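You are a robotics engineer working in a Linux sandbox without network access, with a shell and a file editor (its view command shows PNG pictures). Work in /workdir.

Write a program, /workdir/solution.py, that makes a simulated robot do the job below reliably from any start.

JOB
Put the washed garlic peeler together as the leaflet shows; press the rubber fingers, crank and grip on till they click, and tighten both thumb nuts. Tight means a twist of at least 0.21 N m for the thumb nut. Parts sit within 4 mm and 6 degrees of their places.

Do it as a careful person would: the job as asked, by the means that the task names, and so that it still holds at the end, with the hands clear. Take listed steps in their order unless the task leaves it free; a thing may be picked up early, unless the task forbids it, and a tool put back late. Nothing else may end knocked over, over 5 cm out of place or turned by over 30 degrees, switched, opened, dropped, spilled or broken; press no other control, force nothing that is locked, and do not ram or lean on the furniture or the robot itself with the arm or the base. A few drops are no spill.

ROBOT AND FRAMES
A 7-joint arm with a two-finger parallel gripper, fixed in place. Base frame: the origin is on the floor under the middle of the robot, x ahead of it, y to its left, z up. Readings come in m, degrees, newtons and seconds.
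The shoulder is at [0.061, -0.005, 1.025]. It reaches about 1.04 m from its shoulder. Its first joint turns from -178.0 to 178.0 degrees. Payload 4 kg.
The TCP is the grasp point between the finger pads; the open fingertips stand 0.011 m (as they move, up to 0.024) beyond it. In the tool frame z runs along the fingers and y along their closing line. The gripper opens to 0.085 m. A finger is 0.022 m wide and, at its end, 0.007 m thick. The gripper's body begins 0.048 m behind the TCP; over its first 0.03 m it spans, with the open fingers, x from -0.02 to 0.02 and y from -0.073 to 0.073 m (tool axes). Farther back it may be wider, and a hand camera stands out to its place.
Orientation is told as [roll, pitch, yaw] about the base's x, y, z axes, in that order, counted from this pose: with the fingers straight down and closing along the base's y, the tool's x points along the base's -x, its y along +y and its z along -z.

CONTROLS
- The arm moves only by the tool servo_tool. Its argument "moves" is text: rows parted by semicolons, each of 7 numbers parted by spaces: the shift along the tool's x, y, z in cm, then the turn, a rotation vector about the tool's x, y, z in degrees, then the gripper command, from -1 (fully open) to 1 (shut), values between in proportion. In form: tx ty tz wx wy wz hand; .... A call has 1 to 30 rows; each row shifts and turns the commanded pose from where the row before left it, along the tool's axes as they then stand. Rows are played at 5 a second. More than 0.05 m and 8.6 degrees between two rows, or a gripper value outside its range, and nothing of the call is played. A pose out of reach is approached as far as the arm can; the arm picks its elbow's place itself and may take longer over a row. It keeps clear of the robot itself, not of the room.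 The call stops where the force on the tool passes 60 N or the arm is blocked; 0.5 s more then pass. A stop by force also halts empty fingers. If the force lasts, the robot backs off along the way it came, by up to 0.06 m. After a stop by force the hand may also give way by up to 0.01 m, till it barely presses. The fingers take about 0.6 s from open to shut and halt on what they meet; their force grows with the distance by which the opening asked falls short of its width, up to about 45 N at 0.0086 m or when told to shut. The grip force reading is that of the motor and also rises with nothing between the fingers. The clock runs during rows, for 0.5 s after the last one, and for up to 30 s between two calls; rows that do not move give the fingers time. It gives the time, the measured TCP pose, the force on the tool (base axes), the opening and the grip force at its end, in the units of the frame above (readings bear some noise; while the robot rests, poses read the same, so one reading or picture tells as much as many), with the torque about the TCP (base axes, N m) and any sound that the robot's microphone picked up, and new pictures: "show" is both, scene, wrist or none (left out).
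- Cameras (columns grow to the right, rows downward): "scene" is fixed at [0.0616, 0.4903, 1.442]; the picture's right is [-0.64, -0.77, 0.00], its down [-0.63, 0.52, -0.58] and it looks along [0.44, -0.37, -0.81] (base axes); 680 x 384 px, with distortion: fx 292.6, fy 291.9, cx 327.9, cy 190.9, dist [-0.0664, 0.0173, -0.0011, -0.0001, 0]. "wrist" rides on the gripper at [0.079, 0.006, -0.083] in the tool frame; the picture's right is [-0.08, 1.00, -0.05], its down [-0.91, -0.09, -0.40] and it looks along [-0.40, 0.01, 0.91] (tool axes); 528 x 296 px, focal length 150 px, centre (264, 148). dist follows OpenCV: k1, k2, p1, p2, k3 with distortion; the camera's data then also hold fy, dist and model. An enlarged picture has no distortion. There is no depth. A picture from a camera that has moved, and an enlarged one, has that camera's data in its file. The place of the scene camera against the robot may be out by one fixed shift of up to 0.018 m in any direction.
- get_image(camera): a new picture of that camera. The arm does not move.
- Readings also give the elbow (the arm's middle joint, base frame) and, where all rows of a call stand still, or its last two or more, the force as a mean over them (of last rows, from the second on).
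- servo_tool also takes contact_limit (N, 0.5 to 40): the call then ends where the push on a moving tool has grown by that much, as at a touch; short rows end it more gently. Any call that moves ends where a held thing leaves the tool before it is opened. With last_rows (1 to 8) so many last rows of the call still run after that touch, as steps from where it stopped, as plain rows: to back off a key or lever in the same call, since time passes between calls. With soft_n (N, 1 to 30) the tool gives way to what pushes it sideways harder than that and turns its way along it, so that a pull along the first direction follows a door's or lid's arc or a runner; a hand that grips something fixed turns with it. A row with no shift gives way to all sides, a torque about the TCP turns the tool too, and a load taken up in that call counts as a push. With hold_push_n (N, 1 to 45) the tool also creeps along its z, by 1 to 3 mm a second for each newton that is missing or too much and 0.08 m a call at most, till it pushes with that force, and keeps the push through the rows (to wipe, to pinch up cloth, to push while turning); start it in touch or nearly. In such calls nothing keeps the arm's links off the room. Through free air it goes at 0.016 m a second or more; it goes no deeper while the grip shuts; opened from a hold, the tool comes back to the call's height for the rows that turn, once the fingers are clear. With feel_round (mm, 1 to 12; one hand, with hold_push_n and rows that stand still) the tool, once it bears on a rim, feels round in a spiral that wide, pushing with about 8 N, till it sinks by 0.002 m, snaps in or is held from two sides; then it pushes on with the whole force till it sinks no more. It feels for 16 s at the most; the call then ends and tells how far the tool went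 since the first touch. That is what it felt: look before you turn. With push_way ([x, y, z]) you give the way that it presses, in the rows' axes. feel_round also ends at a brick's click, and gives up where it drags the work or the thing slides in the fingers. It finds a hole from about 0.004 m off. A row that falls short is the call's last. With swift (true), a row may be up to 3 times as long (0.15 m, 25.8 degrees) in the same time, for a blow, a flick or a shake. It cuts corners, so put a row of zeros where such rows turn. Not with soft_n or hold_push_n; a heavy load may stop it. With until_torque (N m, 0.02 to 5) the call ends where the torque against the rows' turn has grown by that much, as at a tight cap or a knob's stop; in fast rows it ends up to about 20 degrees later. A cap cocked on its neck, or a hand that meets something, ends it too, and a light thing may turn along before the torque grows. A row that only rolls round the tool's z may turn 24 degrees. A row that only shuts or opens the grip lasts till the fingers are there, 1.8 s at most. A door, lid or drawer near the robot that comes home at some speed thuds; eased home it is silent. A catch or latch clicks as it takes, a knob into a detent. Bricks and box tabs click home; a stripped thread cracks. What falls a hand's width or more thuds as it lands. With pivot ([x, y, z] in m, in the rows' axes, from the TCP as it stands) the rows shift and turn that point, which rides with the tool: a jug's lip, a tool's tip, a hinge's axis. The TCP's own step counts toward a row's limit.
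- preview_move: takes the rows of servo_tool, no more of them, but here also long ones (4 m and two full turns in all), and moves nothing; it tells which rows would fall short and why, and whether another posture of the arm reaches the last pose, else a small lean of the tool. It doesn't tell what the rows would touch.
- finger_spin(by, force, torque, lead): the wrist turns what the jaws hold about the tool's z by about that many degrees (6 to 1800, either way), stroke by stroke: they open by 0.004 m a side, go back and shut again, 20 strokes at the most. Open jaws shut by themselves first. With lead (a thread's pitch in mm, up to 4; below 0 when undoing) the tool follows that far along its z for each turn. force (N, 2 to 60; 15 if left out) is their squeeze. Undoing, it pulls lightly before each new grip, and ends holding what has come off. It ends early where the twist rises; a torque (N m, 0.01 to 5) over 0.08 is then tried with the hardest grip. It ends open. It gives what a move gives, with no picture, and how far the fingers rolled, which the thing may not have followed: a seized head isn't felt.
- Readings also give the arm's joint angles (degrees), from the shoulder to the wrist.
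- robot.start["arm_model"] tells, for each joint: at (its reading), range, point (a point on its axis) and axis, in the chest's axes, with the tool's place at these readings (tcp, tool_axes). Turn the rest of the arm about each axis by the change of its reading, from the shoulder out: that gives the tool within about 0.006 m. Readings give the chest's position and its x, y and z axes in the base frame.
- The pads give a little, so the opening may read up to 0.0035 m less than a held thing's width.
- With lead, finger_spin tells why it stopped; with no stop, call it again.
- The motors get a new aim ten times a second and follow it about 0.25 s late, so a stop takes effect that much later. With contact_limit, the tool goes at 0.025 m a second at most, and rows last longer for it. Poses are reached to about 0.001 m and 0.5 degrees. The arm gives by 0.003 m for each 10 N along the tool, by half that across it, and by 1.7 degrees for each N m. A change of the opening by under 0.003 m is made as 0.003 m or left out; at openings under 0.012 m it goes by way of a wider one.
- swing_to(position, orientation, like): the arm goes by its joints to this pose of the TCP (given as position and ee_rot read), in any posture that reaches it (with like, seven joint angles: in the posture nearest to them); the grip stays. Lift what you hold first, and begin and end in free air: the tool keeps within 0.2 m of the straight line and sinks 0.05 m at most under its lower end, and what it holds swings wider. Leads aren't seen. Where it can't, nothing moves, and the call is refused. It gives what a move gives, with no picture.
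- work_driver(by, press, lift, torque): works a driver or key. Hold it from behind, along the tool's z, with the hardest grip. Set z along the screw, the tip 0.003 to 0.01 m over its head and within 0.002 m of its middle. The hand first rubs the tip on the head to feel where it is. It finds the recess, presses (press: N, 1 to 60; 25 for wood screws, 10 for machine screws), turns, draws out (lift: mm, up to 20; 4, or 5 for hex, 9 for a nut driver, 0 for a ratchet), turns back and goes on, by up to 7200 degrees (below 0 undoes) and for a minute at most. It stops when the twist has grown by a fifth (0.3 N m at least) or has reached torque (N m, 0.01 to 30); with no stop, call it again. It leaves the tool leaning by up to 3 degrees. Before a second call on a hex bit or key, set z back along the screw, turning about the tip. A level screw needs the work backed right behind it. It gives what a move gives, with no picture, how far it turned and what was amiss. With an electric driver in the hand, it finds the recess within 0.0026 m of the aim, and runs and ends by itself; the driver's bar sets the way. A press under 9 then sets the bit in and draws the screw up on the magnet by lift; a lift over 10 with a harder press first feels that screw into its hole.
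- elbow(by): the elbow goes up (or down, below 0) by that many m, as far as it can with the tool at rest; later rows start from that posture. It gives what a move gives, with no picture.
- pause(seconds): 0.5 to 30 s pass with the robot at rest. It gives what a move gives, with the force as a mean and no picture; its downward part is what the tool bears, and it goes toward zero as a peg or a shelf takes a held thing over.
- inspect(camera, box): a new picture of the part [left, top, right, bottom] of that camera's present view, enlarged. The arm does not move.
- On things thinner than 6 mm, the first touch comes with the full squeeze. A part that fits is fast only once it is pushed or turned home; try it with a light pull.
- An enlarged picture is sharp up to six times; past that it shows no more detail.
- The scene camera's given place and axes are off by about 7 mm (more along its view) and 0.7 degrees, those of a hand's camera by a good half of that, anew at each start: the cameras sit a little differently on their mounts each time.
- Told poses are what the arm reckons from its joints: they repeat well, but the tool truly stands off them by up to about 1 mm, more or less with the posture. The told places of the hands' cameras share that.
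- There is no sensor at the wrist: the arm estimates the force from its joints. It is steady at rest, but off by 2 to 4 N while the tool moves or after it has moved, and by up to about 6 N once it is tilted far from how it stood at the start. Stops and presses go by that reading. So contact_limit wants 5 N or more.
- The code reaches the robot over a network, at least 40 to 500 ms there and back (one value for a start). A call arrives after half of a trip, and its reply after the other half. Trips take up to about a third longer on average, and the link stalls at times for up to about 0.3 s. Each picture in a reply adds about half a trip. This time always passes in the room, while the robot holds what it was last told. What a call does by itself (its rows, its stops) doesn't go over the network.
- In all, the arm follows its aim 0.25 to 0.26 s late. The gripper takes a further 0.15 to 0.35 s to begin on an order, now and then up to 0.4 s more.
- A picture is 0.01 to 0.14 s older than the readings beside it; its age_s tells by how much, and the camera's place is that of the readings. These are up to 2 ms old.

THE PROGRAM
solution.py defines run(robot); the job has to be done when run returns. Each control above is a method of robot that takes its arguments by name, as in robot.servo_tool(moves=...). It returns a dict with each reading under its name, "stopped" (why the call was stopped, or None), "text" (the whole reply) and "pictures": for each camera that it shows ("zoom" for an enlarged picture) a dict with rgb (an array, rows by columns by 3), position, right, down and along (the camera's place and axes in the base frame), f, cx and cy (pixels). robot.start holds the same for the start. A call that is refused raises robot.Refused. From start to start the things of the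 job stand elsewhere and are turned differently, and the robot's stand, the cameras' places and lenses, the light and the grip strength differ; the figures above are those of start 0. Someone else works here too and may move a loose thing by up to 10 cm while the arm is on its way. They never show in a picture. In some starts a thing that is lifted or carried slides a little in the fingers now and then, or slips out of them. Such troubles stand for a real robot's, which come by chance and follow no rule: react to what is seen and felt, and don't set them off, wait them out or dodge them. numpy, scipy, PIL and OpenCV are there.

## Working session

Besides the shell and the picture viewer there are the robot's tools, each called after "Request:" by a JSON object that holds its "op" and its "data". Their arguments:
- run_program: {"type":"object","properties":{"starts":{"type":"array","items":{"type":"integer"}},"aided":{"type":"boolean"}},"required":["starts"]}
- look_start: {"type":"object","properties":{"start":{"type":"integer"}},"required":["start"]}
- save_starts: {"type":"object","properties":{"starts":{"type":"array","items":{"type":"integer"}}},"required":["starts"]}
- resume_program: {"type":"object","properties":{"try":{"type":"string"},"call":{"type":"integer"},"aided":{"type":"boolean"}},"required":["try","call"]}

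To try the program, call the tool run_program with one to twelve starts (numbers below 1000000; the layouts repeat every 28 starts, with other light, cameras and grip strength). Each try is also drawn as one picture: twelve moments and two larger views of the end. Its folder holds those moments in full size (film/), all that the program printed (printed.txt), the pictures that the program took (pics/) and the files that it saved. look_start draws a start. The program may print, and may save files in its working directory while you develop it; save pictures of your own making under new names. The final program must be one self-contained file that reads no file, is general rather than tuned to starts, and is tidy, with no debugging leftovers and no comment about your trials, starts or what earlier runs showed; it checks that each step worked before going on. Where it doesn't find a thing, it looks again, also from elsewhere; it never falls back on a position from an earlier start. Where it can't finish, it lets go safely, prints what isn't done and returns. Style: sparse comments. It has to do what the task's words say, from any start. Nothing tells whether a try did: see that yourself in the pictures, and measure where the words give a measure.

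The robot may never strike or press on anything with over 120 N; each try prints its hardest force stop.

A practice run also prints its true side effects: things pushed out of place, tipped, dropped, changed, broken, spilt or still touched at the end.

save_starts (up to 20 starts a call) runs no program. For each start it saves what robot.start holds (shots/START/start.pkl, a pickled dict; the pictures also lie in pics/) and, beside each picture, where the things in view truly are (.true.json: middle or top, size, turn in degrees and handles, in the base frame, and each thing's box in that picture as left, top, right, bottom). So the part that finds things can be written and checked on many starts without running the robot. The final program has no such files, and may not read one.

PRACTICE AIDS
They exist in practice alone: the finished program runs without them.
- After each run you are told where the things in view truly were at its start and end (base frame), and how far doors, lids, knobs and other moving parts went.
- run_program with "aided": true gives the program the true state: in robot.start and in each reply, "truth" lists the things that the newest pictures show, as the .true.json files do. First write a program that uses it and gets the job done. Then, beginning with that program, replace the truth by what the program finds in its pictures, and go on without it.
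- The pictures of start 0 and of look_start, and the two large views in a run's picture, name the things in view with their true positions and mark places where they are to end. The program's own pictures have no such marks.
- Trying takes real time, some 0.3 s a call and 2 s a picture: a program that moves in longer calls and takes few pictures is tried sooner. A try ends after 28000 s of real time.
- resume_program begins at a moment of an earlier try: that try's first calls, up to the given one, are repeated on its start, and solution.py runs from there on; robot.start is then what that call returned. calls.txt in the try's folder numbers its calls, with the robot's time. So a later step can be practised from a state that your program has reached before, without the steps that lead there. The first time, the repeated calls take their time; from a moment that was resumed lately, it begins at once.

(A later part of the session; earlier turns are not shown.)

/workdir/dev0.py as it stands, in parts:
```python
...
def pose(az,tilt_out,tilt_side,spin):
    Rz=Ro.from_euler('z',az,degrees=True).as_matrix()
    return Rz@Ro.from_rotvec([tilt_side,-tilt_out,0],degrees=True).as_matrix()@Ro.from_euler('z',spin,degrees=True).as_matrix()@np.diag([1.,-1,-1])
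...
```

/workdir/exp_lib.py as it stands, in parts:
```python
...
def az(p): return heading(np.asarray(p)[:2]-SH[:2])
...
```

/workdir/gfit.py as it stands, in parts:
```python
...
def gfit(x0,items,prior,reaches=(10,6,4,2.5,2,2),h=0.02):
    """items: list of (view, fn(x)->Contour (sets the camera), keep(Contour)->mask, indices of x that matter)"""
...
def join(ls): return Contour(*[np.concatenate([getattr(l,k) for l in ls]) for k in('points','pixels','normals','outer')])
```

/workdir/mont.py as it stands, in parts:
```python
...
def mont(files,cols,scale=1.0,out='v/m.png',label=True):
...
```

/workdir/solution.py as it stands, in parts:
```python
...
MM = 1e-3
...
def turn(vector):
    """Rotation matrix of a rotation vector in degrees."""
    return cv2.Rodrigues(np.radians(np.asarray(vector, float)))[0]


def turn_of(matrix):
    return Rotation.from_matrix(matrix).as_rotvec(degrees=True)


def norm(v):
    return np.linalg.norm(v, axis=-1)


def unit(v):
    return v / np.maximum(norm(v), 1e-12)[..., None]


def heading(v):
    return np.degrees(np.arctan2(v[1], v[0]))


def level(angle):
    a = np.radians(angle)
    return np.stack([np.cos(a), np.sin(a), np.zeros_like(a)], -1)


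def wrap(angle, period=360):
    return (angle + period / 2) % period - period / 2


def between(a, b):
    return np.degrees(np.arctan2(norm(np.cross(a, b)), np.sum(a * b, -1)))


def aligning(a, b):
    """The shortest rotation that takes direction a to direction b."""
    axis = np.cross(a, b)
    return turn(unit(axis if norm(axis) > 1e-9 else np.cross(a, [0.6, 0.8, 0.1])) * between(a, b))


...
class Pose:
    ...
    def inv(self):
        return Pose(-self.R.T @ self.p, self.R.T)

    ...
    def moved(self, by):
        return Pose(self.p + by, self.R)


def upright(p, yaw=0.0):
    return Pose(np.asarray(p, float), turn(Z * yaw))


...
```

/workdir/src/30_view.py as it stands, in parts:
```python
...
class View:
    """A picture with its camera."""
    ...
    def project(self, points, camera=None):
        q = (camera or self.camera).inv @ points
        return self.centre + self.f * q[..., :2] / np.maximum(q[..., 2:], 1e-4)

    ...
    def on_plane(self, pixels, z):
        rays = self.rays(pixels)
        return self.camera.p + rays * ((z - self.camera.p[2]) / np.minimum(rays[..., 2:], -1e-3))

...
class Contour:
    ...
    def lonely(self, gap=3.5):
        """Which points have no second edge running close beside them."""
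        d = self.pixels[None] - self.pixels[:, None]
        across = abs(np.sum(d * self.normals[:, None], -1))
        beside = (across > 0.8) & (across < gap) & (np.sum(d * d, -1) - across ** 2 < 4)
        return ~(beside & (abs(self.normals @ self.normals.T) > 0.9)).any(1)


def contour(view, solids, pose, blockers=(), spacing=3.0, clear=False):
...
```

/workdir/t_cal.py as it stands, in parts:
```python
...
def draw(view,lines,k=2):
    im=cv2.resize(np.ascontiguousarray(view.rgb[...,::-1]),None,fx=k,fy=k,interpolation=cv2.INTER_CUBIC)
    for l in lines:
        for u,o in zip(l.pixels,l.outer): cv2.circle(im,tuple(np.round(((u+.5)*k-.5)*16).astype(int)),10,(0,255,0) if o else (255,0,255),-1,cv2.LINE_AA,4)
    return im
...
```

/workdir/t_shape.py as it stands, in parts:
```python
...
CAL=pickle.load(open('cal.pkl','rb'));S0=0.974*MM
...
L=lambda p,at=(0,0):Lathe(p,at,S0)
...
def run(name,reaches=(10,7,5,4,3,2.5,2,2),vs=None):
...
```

View /workdir/v/m.png

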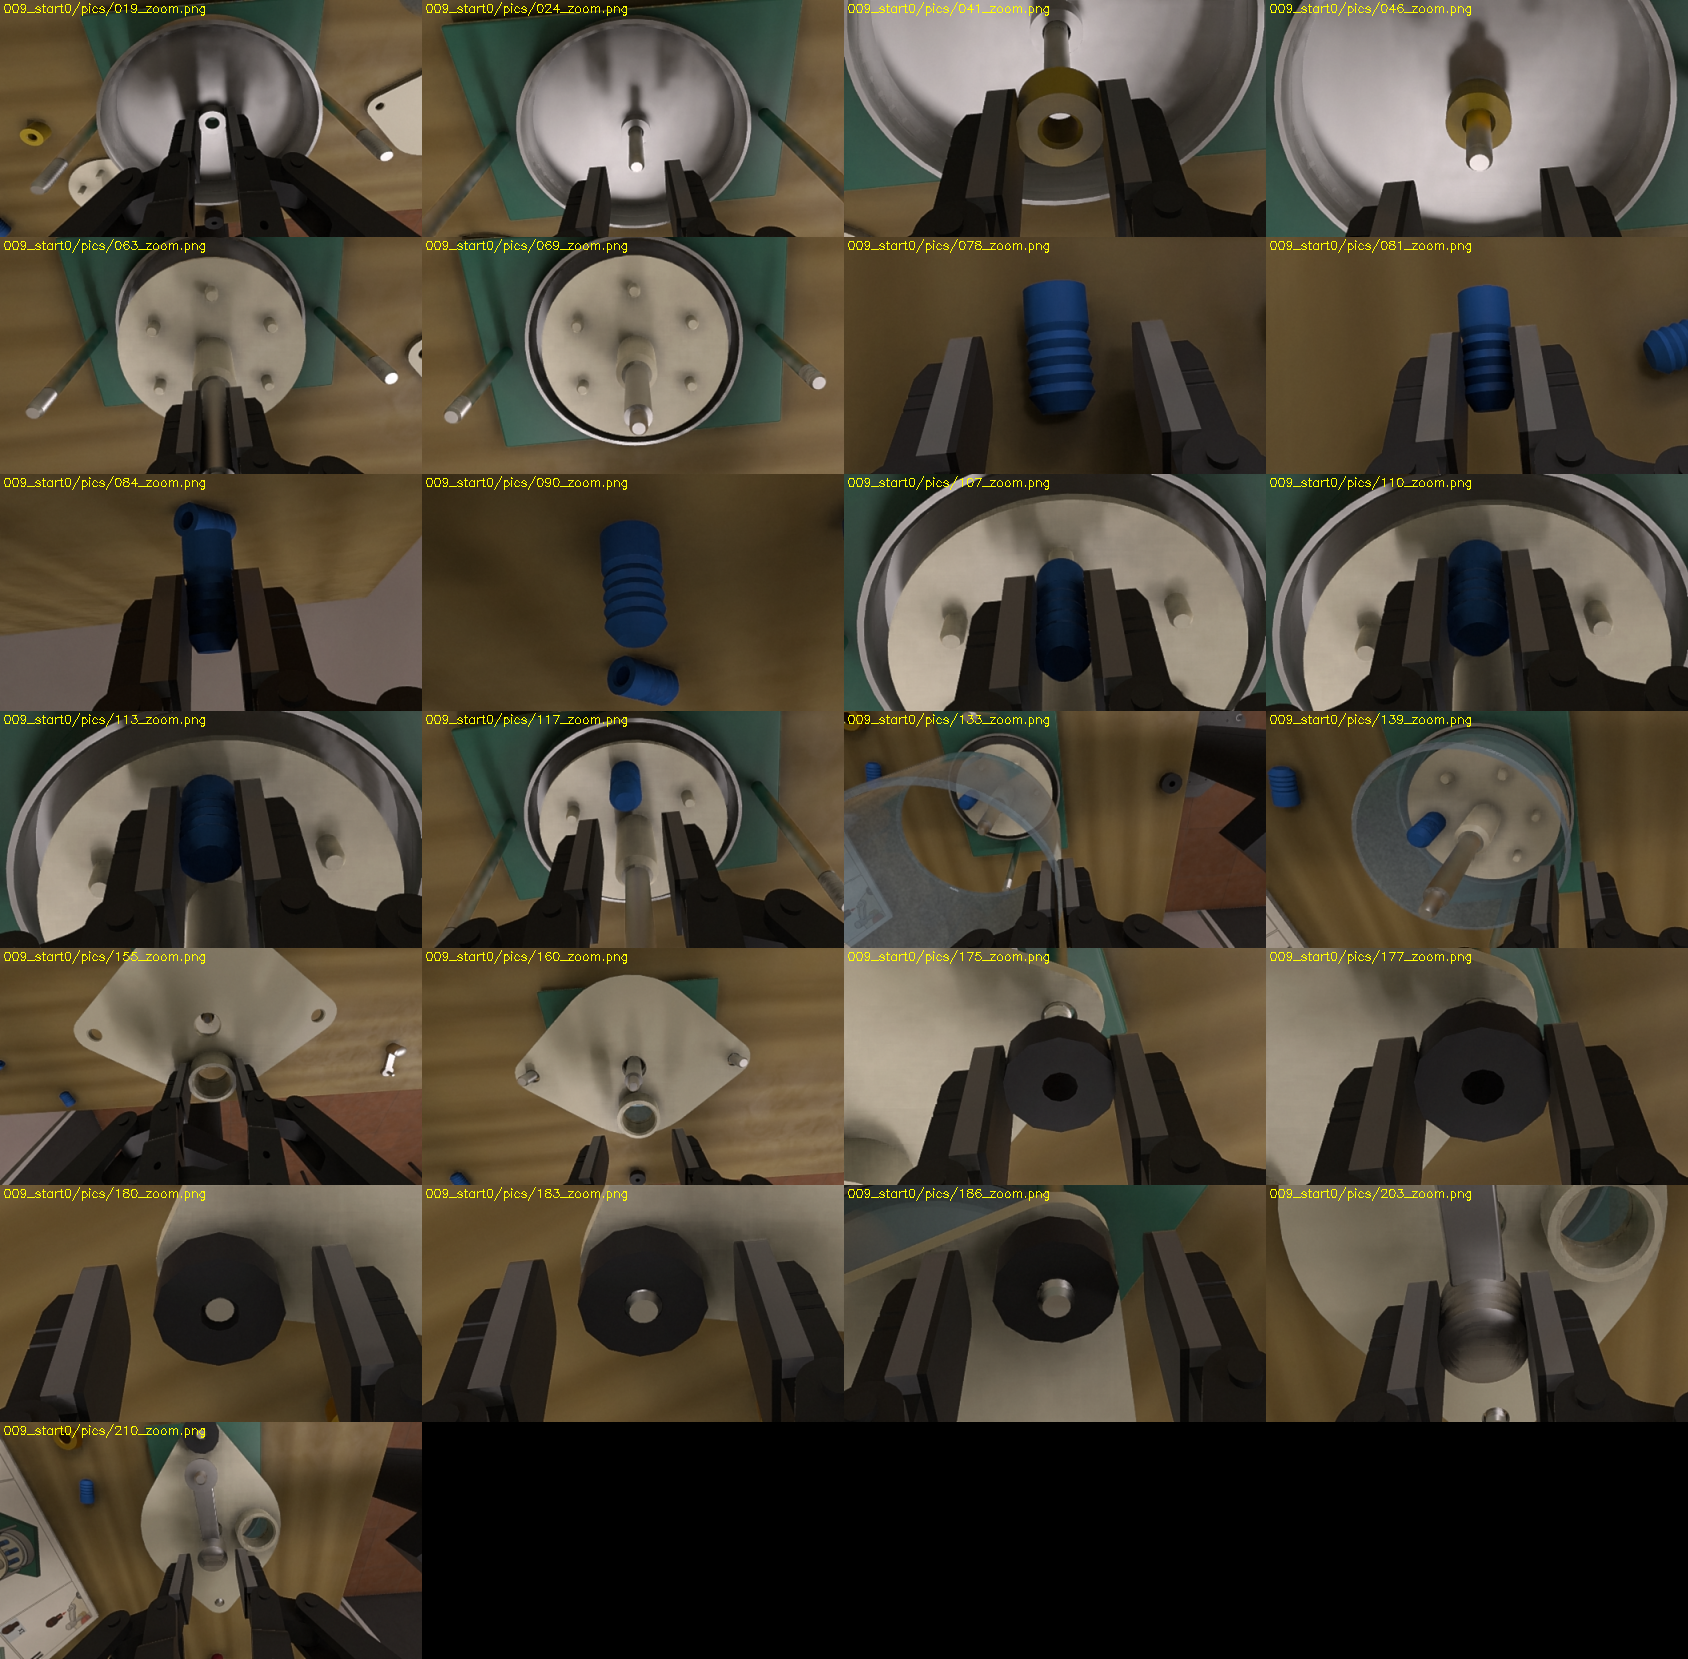

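```bash
cd /workdir
cat > t_nut.py <<'EOF'
from t_shape import *
import json
for f,y in CAL.items(): print(f,y)
y=CAL['008_start0']
def V(n): return View(dict(json.load(open(f'runs/009_start0/pics/{n:03d}_zoom.json')),rgb=cv2.imread(f'runs/009_start0/pics/{n:03d}_zoom.png')[...,::-1]),Pose(y[:3]*MM,turn(y[3:6])))
ims=[]
for n,z in [(175,.855),(177,.848),(180,.838),(183,.834),(186,.832)]:
    v=V(n)
    fn=lambda x:contour(v,[L([(4.25,0),(13.65,0),(13.65,14),(4.25,14)])],upright(np.array([.5613,.2778,z])+x*MM),spacing=5)
    x,lines,m=gfit([0,0,0],[(v,fn,lambda l,r:l.lonely(3),range(3))],[30,30,.01],(25,16,10,6,4,3))
    print(n,x,(z+x[2]*MM-.737)/S0);ims.append(draw(v,lines,1))
mont(ims,3)
EOF
python3 t_nut.py; grep -n "finger_spin" runs/009_start0/calls.txt | cut -c1-200; sed -n 140,150p runs/009_start0/calls.txt | cut -c1-160
```

```text
008_start0 [-0.84  0.57 -0.41 -0.38  0.12 -0.06 -0.    0.94  0.76 -0.46 -0.33]
008_start28 [-0.56 -0.71  7.36  0.04  0.19  0.02  0.21 -0.07  0.11 -0.49 -0.33]
008_start4 [ 1.3  -2.63 -0.69 -0.42  0.07  0.22 -0.44  0.74  0.98  0.13 -0.55]
008_start9 [-0.07 -2.24 -4.11 -0.07  0.01  0.05  0.11 -0.17  0.31 -0.11 -0.51]
175 [ 0.31  0.36 -2.17] 118.9212527014029
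177 [ 0.74 -0.   -1.21] 112.72255263036283
180 [-0.15  0.97 -0.62] 103.0587624473933
183 [-0.13  0.71  0.26] 99.85719376347198
186 [ 0.52  0.86 -0.32] 97.20407473839475
150:150 303.9 s finger_spin
152:152 376.7 s finger_spin
154:154 451.6 s finger_spin
140 230.3 s servo_tool
141 231.2 s servo_tool
142 234.4 s servo_tool
143 235.4 s servo_tool
144 236.3 s servo_tool
145 237.2 s servo_tool
146 238.3 s servo_tool
147 238.6 s inspect
148 240.1 s servo_tool
149 240.3 s inspect
150 303.9 s finger_spin
```

View /workdir/v/m.png

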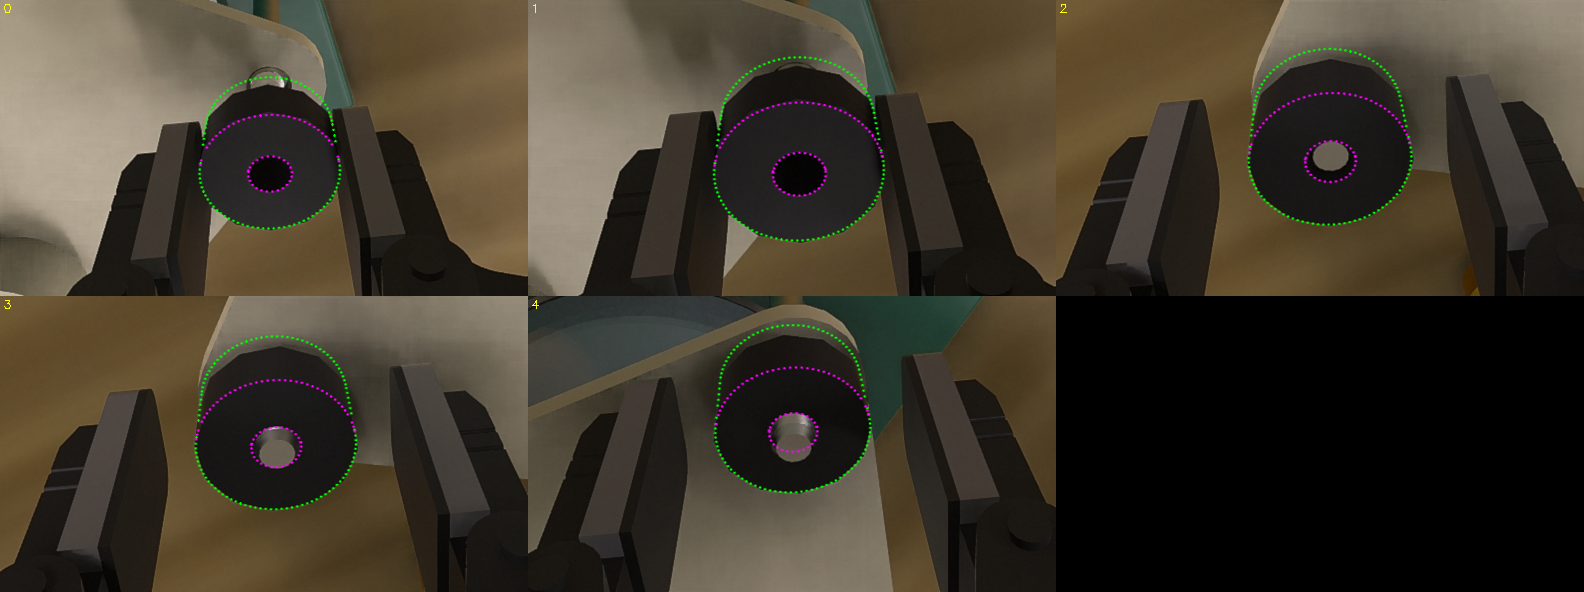

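```bash
cd /workdir && cat > t_b.py <<'EOF'
from t_shape import *
r=run('base',reaches=(5,4,3,2.5,2,2))
mont([r[i] for i in (0,3,4,7,8,11)],3,1.0)
EOF
python3 t_b.py
```

```text
base {'t': 11.36, 'rx': 83.82, 'r': 3.98, 'H': 115.03, 'dr': 0.99, 'dh': 1.75, 'pr': 3.98, 'ph': 61.72, 'pdr': 1.26, 'pdh': 2.1, 'th': 97.0} [ 0.15  0.89  0.05 -0.03  0.12 -0.07 -0.06 -0.03] view shifts 0.33 0.21
```

View /workdir/v/m.png

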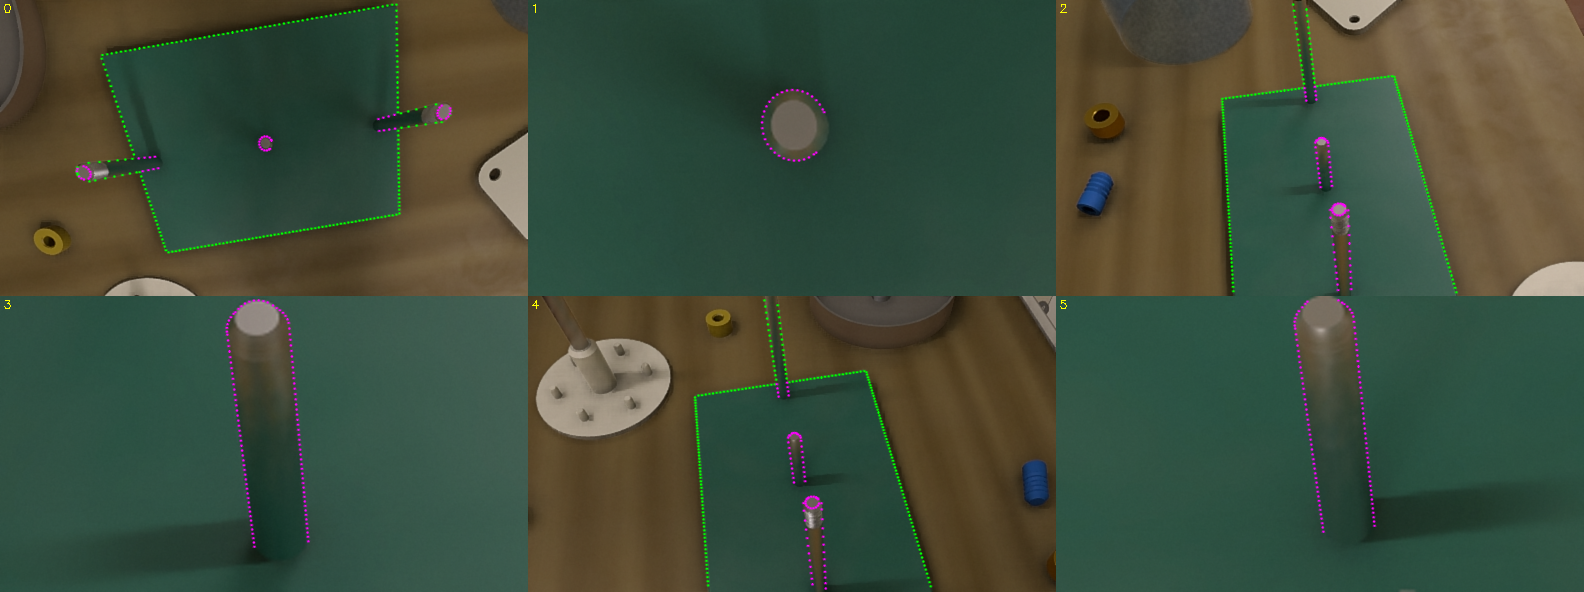

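```bash
cd /workdir && grep -n "T peeler lid\|T thumb nut \[0.56\|## spin" runs/009_start0/printed.txt | cut -c1-100 | tail -18; python3 - <<'EOF'
import pickle,json,glob,numpy as np
for s in range(28):
    st=pickle.load(open(f'shots/{s}/start.pkl','rb'))
    f=glob.glob(f'shots/{s}/**/*scene*.true.json',recursive=True)[0];T=json.load(open(f))
    T=T['things'] if isinstance(T,dict) else T
    b=[t for t in T if t['name']=='peeler base'][0];k='centre' if 'centre' in b else 'middle'
    P=np.array([t[k] for t in T])[:,:2]-[.06,0];az=np.degrees(np.arctan2(P[:,1],P[:,0]));r=np.hypot(*P.T);i=T.index(b)
    print(s,np.round(st['position'],2),np.round(st['joint angles']).astype(int),'base az %.0f r %.2f'%(az[i],r[i]),'az range %.0f %.0f'%((az-az[i]).min(),(az-az[i]).max()),np.round(st['chest position'],3))
EOF
```

```text
135:   T peeler lid [0.506, 0.339, 0.839] -48.0 0 [0.827, 0.851] {}
145:   T peeler lid [0.506, 0.339, 0.839] -48.0 0 [0.827, 0.851] {}
146:   T thumb nut [0.562, 0.278, 0.861] -95.0 0 [0.854, 0.868] {}
152:   T peeler lid [0.506, 0.339, 0.839] -48.0 0 [0.827, 0.851] {}
154:   T thumb nut [0.563, 0.278, 0.855] -95.0 0 [0.848, 0.862] {}
155:## spin time: 303.9 | position: [0.5618, 0.2784, 0.8656] | ee_rot: [0.6, 0.1, 18.2] | force: [0.
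161:   T peeler lid [0.507, 0.339, 0.839] -48.0 0 [0.827, 0.851] {}
163:   T thumb nut [0.561, 0.278, 0.844] 72.0 0 [0.837, 0.851] {}
164:## spin time: 376.7 | position: [0.5621, 0.2788, 0.8626] | ee_rot: [0.2, -0.2, 17.0] | force: [-
170:   T peeler lid [0.507, 0.339, 0.839] -48.0 0 [0.827, 0.851] {}
172:   T thumb nut [0.561, 0.278, 0.841] -111.0 0 [0.834, 0.848] {}
173:## spin time: 451.6 | position: [0.5622, 0.2788, 0.8616] | ee_rot: [0.7, -0.4, 166.4] | force: [
179:   T peeler lid [0.508, 0.338, 0.845] -48.0 6 [0.824, 0.866] {}
181:   T thumb nut [0.561, 0.278, 0.839] -43.0 0 [0.832, 0.845] {}
192:   T peeler lid [0.508, 0.338, 0.845] -48.0 6 [0.824, 0.866] {}
194:   T thumb nut [0.561, 0.278, 0.839] -43.0 0 [0.832, 0.845] {}
209:   T peeler lid [0.508, 0.338, 0.845] -48.0 6 [0.823, 0.867] {}
211:   T thumb nut [0.561, 0.278, 0.839] -43.0 0 [0.832, 0.845] {}
0 [ 0.49 -0.16  1.05] [   9   24   45   81  -17   82 -144] base az 37 r 0.56 az range -39 41 [0.    0.    1.025]
1 [ 0.46 -0.02  1.07] [-53  39 -92  86  39  94 144] base az 44 r 0.52 az range -33 38 [ 0.    -0.     1.025]
2 [ 0.51 -0.05  1.06] [  16   22   33   80  -12   81 -163] base az 44 r 0.52 az range -31 47 [ 0.    -0.     1.025]
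3 [0.48 0.17 1.05] [ -4  25 -40  79  16  81 144] base az 38 r 0.58 az range -41 45 [ 0.    -0.     1.025]
4 [0.46 0.05 1.06] [-36  24 -63  88  21  81 152] base az -9 r 0.48 az range -51 40 [-0.     0.     1.025]
5 [ 0.42 -0.18  1.12] [  -5   13   29   79   -6   90 -147] base az -22 r 0.55 az range -34 57 [-0.    -0.     1.025]
6 [ 0.35 -0.29  1.04] [ -44   14    2   91    0   75 -134] base az -17 r 0.40 az range -35 58 [-0.    -0.     1.025]
7 [ 0.51 -0.18  1.03] [   2   28   41   78  -18   80 -142] base az -20 r 0.45 az range -33 54 [ 0.    -0.     1.025]
8 [ 0.27 -0.37  1.06] [ -60   16    1   84    0   79 -118] base az -25 r 0.50 az range -34 50 [-0.    -0.     1.025]
9 [0.45 0.3  1.06] [ 33  26  -7  71   3  83 140] base az 47 r 0.48 az range -30 41 [-0.    -0.     1.025]
10 [0.01 0.38 1.07] [96 10 -2 91  0 79 82] base az 86 r 0.50 az range -24 42 [ 0.    -0.     1.025]
11 [0.43 0.18 1.11] [ -4  18 -43  78  12  88 142] base az -6 r 0.46 az range -42 52 [-0.    -0.     1.025]
12 [0.33 0.17 1.14] [ 22   2 -11  88   0  90 148] base az 36 r 0.51 az range -43 52 [-0.     0.     1.025]
13 [0.21 0.31 1.13] [ 63   4  -1  87   0  89 116] base az 42 r 0.57 az range -38 44 [ 0.    -0.     1.025]
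14 [0.4  0.22 1.1 ] [  8  16 -34  81   9  86 139] base az 35 r 0.56 az range -29 40 [-0.    -0.     1.025]
15 [0.34 0.15 1.14] [ 15   2 -14  88   0  90 151] base az 40 r 0.48 az range -32 28 [ 0.    -0.     1.025]
16 [ 0.45 -0.08  1.09] [  17   13   39   86   -8   84 -158] base az 32 r 0.49 az range -33 42 [0.    0.    1.025]
17 [ 0.31 -0.34  1.06] [ -52   16    3   85   -1   79 -125] base az -16 r 0.40 az range -38 60 [-0.    -0.     1.025]
18 [0.39 0.2  1.08] [  7  12 -29  88   6  82 143] base az -6 r 0.56 az range -47 55 [-0.    -0.     1.025]
19 [ 0.46 -0.04  1.12] [122 -40  79  82  41 103 145] base az -5 r 0.43 az range -41 44 [-0.     0.     1.025]
20 [ 0.44 -0.12  1.11] [  -2   12   20   82   -4   86 -158] base az 34 r 0.51 az range -39 31 [ 0.    -0.     1.025]
21 [0.22 0.41 1.07] [ 70  18   3  80  -1  82 112] base az 37 r 0.62 az range -35 53 [0.    0.    1.025]
22 [ 0.46 -0.06  1.13] [   8   12   22   79   -4   90 -166] base az 37 r 0.51 az range -26 45 [0.    0.    1.025]
23 [0.48 0.25 1.06] [ 18  27 -22  70  10  85 142] base az -6 r 0.45 az range -43 55 [0.    0.    1.025]
24 [ 0.54 -0.07  1.03] [  17   28   42   78  -19   81 -155] base az -25 r 0.40 az range -39 58 [-0.    -0.     1.025]
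25 [0.51 0.19 1.1 ] [  1  29 -39  65  18  92 144] base az -10 r 0.45 az range -39 60 [0.    0.    1.025]
26 [ 0.46 -0.04  1.08] [122 -43  79  87  43  99 141] base az 34 r 0.63 az range -40 33 [-0.     0.     1.025]
27 [0.1  0.45 1.05] [84 20  0 82  0 78 96] base az 47 r 0.52 az range -38 39 [-0.    -0.     1.025]
```

```bash
cd /workdir && cat > src/40_arm.py <<'EOF'
# ---------------------------------------------------------------- the arm

WIDEST = 85 * MM
STIFFNESS = 3.3 / MM


def fingertip(width):
    """How far the fingertips stand beyond the TCP at this opening."""
    half = width / MM / 2
    return (np.sqrt(57.15 ** 2 - (half - 4.9) ** 2) - 31.85 + 0.018 * half) * MM


def pointing_down(yaw):
    return turn(Z * yaw) @ np.diag([1.0, -1.0, -1.0])


def blend(a, b, share):
    return Pose(a.p + (b.p - a.p) * share, a.R @ turn(turn_of(a.R.T @ b.R) * share))


def line(a, b, step=0.048):
    count = int(max(norm(b.p - a.p) / step, norm(turn_of(a.R.T @ b.R)) / 8.5)) + 1
    return [blend(a, b, (k + 1) / count) for k in range(count)]


class Arm:
    def __init__(self, robot):
        self.robot, self.sounds = robot, ""
        model, start = robot.start["arm_model"], robot.start
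        chest = Pose(np.array(start["chest position"]), np.array(start["chest axes"]).T)
        joints, tcp = chest @ model["point"], chest @ model["tcp"]
        self.shoulder = np.r_[joints[0, :2], joints[1, 2]]
        self.upper, self.fore, self.hand = norm(np.diff([joints[1], joints[3], joints[5], tcp], axis=0))
        self.read(start)
        self.aim, self.opening = self.pose, WIDEST
        self.first_pose = Pose(tcp, Rotation.from_matrix(chest.R @ np.array(model["tool_axes"]).T).as_matrix())

    def read(self, reply):
        rotation = Rotation.from_euler("xyz", reply["ee_rot"], degrees=True).as_matrix()
        self.pose = Pose(np.array(reply["position"]), rotation @ pointing_down(180))
        self.width, self.joints = reply["grip_width"], reply["joint angles"]
        self.force = np.array(reply["force"])
        self.sounds += str(reply.get("heard", ""))
        return reply["stopped"] or ("out of reach" in reply["text"] and "out of reach")

    def command(self, control, **arguments):
        """Runs a control that moves the tool by itself; tells why it stopped, if it did."""
        stop = self.read(getattr(self.robot, control)(**arguments))
        self.aim = self.pose
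        return stop

    def rows(self, poses):
        grip = np.clip(1 - 2 * self.opening / WIDEST, -1, 1)
        steps = [a.inv @ b for a, b in zip([self.aim, *poses], poses)]
        return "; ".join(" ".join(f"{v:.4f}" for v in [*s.p * 100, *turn_of(s.R), grip]) for s in steps)

    def follow(self, poses, **options):
        for first in range(0, len(poses), 30):
            part = poses[first:first + 30]
            stop = self.command("servo_tool", moves=self.rows(part), **options)
            if stop:
                return stop
            if norm(self.pose.p - part[-1].p) < 1.5 * MM:
                self.aim = blend(part[-1], self.pose, 0.3)
        return None

    def go(self, goal, step=0.048, **options):
        return self.follow(line(self.aim, goal, step), **options)

    def feel_to(self, goal, force=10):
        return self.go(goal, 5 * MM, contact_limit=force)

    def grip(self, opening):
        self.opening = opening
        self.follow([self.aim])

    def bearing(self, point):
        return heading(point - self.shoulder)

    def wrist(self, pose):
        return pose.p - pose.axis * self.hand - self.shoulder

    def strain(self, pose):
        """Below 1 where the arm, with its elbow up, holds the pose clear of its joints' limits."""
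        wrist = self.wrist(pose)
        span = norm(wrist)
        longest = self.upper + self.fore
        stretch = max((span - longest + 0.06) / 0.046, (0.32 - span) / 0.055, (0.26 - norm(wrist[:2])) / 0.08)
        if stretch >= 1:
            return stretch
        side = unit(np.cross(Z, wrist))
        corner = np.degrees(np.arccos((span ** 2 + self.fore ** 2 - self.upper ** 2) / (2 * span * self.fore)))
        forearm = turn(side * corner) @ unit(wrist)
        bend = between(forearm, pose.axis)
        roll = abs(heading([pose.axis @ np.cross(side, forearm), pose.axis @ side]))
        return max(0, stretch, (bend - 95) / 18, (35 - bend) / 23, (roll - 70) / 40)

    def eased(self, pose):
        """The pose, leant as far as the arm needs to reach it."""
        axis = np.cross(level(self.bearing(pose.p)), Z) * np.sign(norm(self.wrist(pose)) - 0.5)
        for angle in range(0, 60, 2):
            leant = Pose(pose.p, turn(axis * angle) @ pose.R)
            if 0.262 < norm(self.wrist(leant)) < self.upper + self.fore - 0.012:
                break
        return leant

    def attitude(self, pose):
        """The tool's lean and its spin, both counted from the arm's own bearing."""
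        axes = turn(-Z * self.bearing(pose.p)) @ pose.R
        lean = aligning(-Z, axes[:, 2])
        return np.r_[turn_of(lean), heading((lean.T @ axes)[:, 0])]

    def crossing(self, goal, height):
        """Poses from above the tool to above the goal, with the last joint kept off its stops."""
        first, last = self.attitude(self.aim), self.attitude(goal)
        first[3] = self.joints[6] + wrap(first[3] - self.joints[6])
        a, b = (np.r_[q.p[:2], max(q.p[2], height)] - self.shoulder for q in (self.aim, goal))
        swing = norm(last - first + [0, 0, 0, wrap(heading(b) - heading(a))])
        poses = []
        for t in np.linspace(0, 1, int(max(norm(b - a) / 0.042, swing / 7.5)) + 2):
            p, attitude = a + (b - a) * t, first + (last - first) * t
            p[:2] *= max(1, min(0.32, norm(a[:2]) * (1 - t) + norm(b[:2]) * t) / norm(p[:2]))
            axes = turn(Z * heading(p)) @ turn(attitude[:3]) @ pointing_down(attitude[3])
            poses.append(Pose(p + self.shoulder, axes))
        return poses

    def route(self, goal, height):
        across = self.crossing(goal, height)
        corners = [self.eased(q) for q in line(self.aim, across[0]) + across[1:] + line(across[-1], goal)]
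        moves = [(a, b) for a, b in zip([self.aim, *corners], corners)
                 if norm(a.p - b.p) > 1e-5 or not np.allclose(a.R, b.R)]
        return [q for a, b in moves for q in line(a, b, 0.049)]

    def can_follow(self, poses):
        picks = np.unique(np.linspace(len(poses) - 1, 0, 20).round().astype(int))
        try:
            return "would fall short" not in self.robot.preview_move(moves=self.rows([poses[k] for k in picks]))
        except self.robot.Refused:
            return False

    def untangle(self, height):
        """Swings into the plain elbow-up posture if the arm has left it."""
        _, pitch, twist, _, roll, bend, _ = self.joints
        if abs(wrap(self.joints[0] - self.bearing(self.pose.p))) < 100 and max(abs(twist), abs(roll)) < 130 and bend > 0:
            return
        for radius in 0.36, 0.3, 0.45:
            bearing = self.bearing(self.pose.p)
            home = Pose(np.r_[(self.shoulder + level(bearing) * radius)[:2], height], pointing_down(bearing))
            self.follow(self.route(Pose(home.p, self.aim.R), height))
            try:
                self.command("swing_to", position=home.p.tolist(), orientation=[0, 0, float(wrap(bearing + 180))],
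                             like=[float(bearing), 10, 0, 90, 0, 80, 0])
                return
            except self.robot.Refused:
                continue


EOF
cat > exp2.py <<'EOF'
import pickle
def find_plate(view,table):
    r,g,b=cv2.GaussianBlur(view.rgb.astype(np.float32),(0,0),1).transpose(2,0,1)
    green=(g-r)/(r+g+b+30)*(g>.9*b);best=(-9,None)
    for limit in .03,.07,.12:
        for c in cv2.findContours(np.uint8(green>limit),cv2.RETR_LIST,cv2.CHAIN_APPROX_NONE)[0]:
            if len(c)<40: continue
            P=view.on_plane(c[:,0],table+.012)[:,:2].astype(np.float32)
            m,(w,h),ang=cv2.minAreaRect(P)
            sc=cv2.contourArea(P)/(w*h+1e-9)-abs(np.log(max(w,h)/.19))-abs(np.log((min(w,h)+1e-6)/.134))
            if sc>best[0]: best=(sc,upright([*m,table],ang+90*(h>w)))
    return best
def run(robot):
    a=Arm(robot);f=open('data.pkl','wb');pickle.dump(robot.start,f)
    W=View(robot.start['pictures']['wrist']);mount=a.first_pose.inv@W.told;T=.742
    print('first',(a.first_pose.p-a.pose.p)/MM,turn_of(a.first_pose.R.T@a.pose.R))
    def snap(tag,box,cam='wrist',**k):
        r=robot.inspect(camera=cam,box=[int(x) for x in box]);pickle.dump(dict(tag=tag,pic=r['pictures']['zoom'],truth=r.get('truth'),p=a.pose.p,R=a.pose.R,width=a.width,**k),f);return r
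    def zoom(tag,P,cam='wrist',**k):
        v=W if cam=='wrist' else View(robot.start['pictures']['scene'])
        u=v.project(P,a.pose@mount if cam=='wrist' else None);lo,hi=np.maximum(u.min(0),0),np.minimum(u.max(0),v.size)
        if (hi-lo).min()>8: return snap(tag,[*lo,*hi],cam,**k)
    ring=lambda p,r:np.asarray(p)+level(np.arange(0,360,30))*r
    sc,B=find_plate(View(robot.start['pictures']['scene']),T);print('plate',sc,B.p,B.yaw)
    az=a.bearing(B.p);H=T+.36
    a.untangle(H);print(a.joints)
    side=1 if wrap(a.bearing(a.pose.p)-az)<0 else -1;seen=[]
    for k,(r,off,lean) in enumerate([(.35,-42,0),(.35,0,0),(.35,42,0),(.53,28,10),(.53,0,10),(.53,-28,10)]):
        b=az+4+off*side;q=Pose(np.r_[(a.shoulder+level(b)*r)[:2],H],turn(Z*b)@turn(-Y*lean)@pointing_down(0))
        st=a.follow(a.route(q,H));print('survey',st,a.joints)
        rep=snap('survey',[104,0,424,180]);zoom('plate',ring(B.p,.15))
        if k in(1,3,5):
            for t in rep['truth']:
                c=np.array(t['centre'])
                if t['name'] not in('leaflet','peeler base') and all(norm(c-s)>.01 for s in seen) and norm(c-B.p)<.6:
                    seen.append(c);rad=max(t['size'])/2+.015;zoom('part',np.r_[ring([*c[:2],t['foot_top_z'][0]],rad),ring([*c[:2],t['foot_top_z'][1]],rad)],thing=t)
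        if k==4: snap('wide',[0,0,528,296])
    for spin,w in (-120,.085),(0,.05),(120,.018):
        a.opening=w;q=Pose(B.p+Z*.18,pointing_down(az+spin));st=a.follow(a.route(q,0 if spin!=-120 else H))
        zoom('near',ring(B.p,.14));zoom('pads',a.pose@np.array([[x,y*(w/2+.016),fingertip(w)+z] for x in(-.016,.016) for y in(-1,1) for z in(-.02,.008)]))
    q=Pose(B.p+Z*.22,pointing_down(az+60));a.follow(a.route(q,0));a.aim=q
    for d in [(0,0,-20),(0,0,-10),(0,0,-5),(1,0,0),(0,0,-5),(-1,1,0),(0,0,-5),(0,0,0),(0,0,5),(0,0,10),(0,0,-10),(0,0,-5)]:
        q=q.moved(np.array(d)*MM);a.go(q,.005);a.aim=q;print('err',d,((a.pose.p-q.p)/MM).round(2),turn_of(a.pose.R@q.R.T).round(2))
EOF
cat src/00_head.py src/10_solids.py src/30_view.py src/40_arm.py exp2.py > solution.py
python3 - <<'EOF'
exec(open('/workdir/solution.py').read())
import glob,json
for s in list(range(32))+[56,57]:
    st=pickle.load(open(f'shots/{s}/start.pkl','rb'))
    T=json.load(open(glob.glob(f'shots/{s}/**/*scene*.true.json',recursive=True)[0]));T=T['things'] if isinstance(T,dict) else T
    b=[t for t in T if t['name']=='peeler base'][0]
    sc,B=find_plate(View(st['pictures']['scene']),.742)
    class R: start=st
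    a=Arm(R)
    print(s,round(sc,2),((B.p-b['centre'])[:2]/MM).round(),round(wrap(B.yaw-b['yaw'],180)),norm(turn_of(a.first_pose.R.T@a.pose.R)).round(2),end=' | ')
print(a.shoulder,a.upper,a.fore,a.hand)
EOF
```

```text
0 0.92 [ -2. -18.] 0 0.06 | 1 0.93 [3. 2.] 1 0.06 | 2 0.94 [5. 2.] 0 0.04 | 3 0.83 [6. 2.] 1 0.04 | 4 0.82 [-6. -2.] 0 0.06 | 5 0.93 [5. 5.] 0 0.06 | 6 0.84 [-17.  19.] 0 0.06 | 7 0.89 [3. 3.] 1 0.05 | 8 0.87 [ 6. -3.] 0 0.04 | 9 0.82 [ 5. 18.] 0 0.02 | 10 0.85 [ 4. -0.] 0 0.06 | 11 0.9 [ 3. -8.] -1 0.04 | 12 0.84 [13. 15.] 1 0.03 | 13 0.91 [-24.  11.] 1 0.03 | 14 0.86 [-13.  -0.] -1 0.04 | 15 0.85 [14. -7.] 0 0.05 | 16 0.74 [-6.  7.] 0 0.05 | 17 0.82 [-2. 15.] 0 0.05 | 18 0.85 [-27.  -4.] -1 0.04 | 19 0.88 [ -4. -15.] 0 0.05 | 20 0.84 [-16.  -1.] 1 0.08 | 21 0.9 [1. 5.] 0 0.04 | 22 0.85 [-16.  -2.] 0 0.04 | 23 0.85 [9. 1.] 0 0.05 | 24 0.85 [11. 15.] 0 0.05 | 25 0.87 [  6. -25.] 0 0.06 | 26 0.9 [13. 12.] 0 0.06 | 27 0.87 [ 4. 19.] -1 0.01 | 28 0.82 [ -4. -56.] 1 0.01 | 29 0.89 [ 4. -3.] 0 0.04 | 30 0.91 [-10.  -8.] 0 0.03 | 31 0.8 [-17.  19.] 0 0.03 | 56 0.85 [-20. -27.] -1 0.06 | 57 0.89 [-5. -0.] -1 0.04 | [5.9900e-02 6.0000e-06 1.0249e+00] 0.42075951565365616 0.3144210886481282 0.3095002746363915
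```

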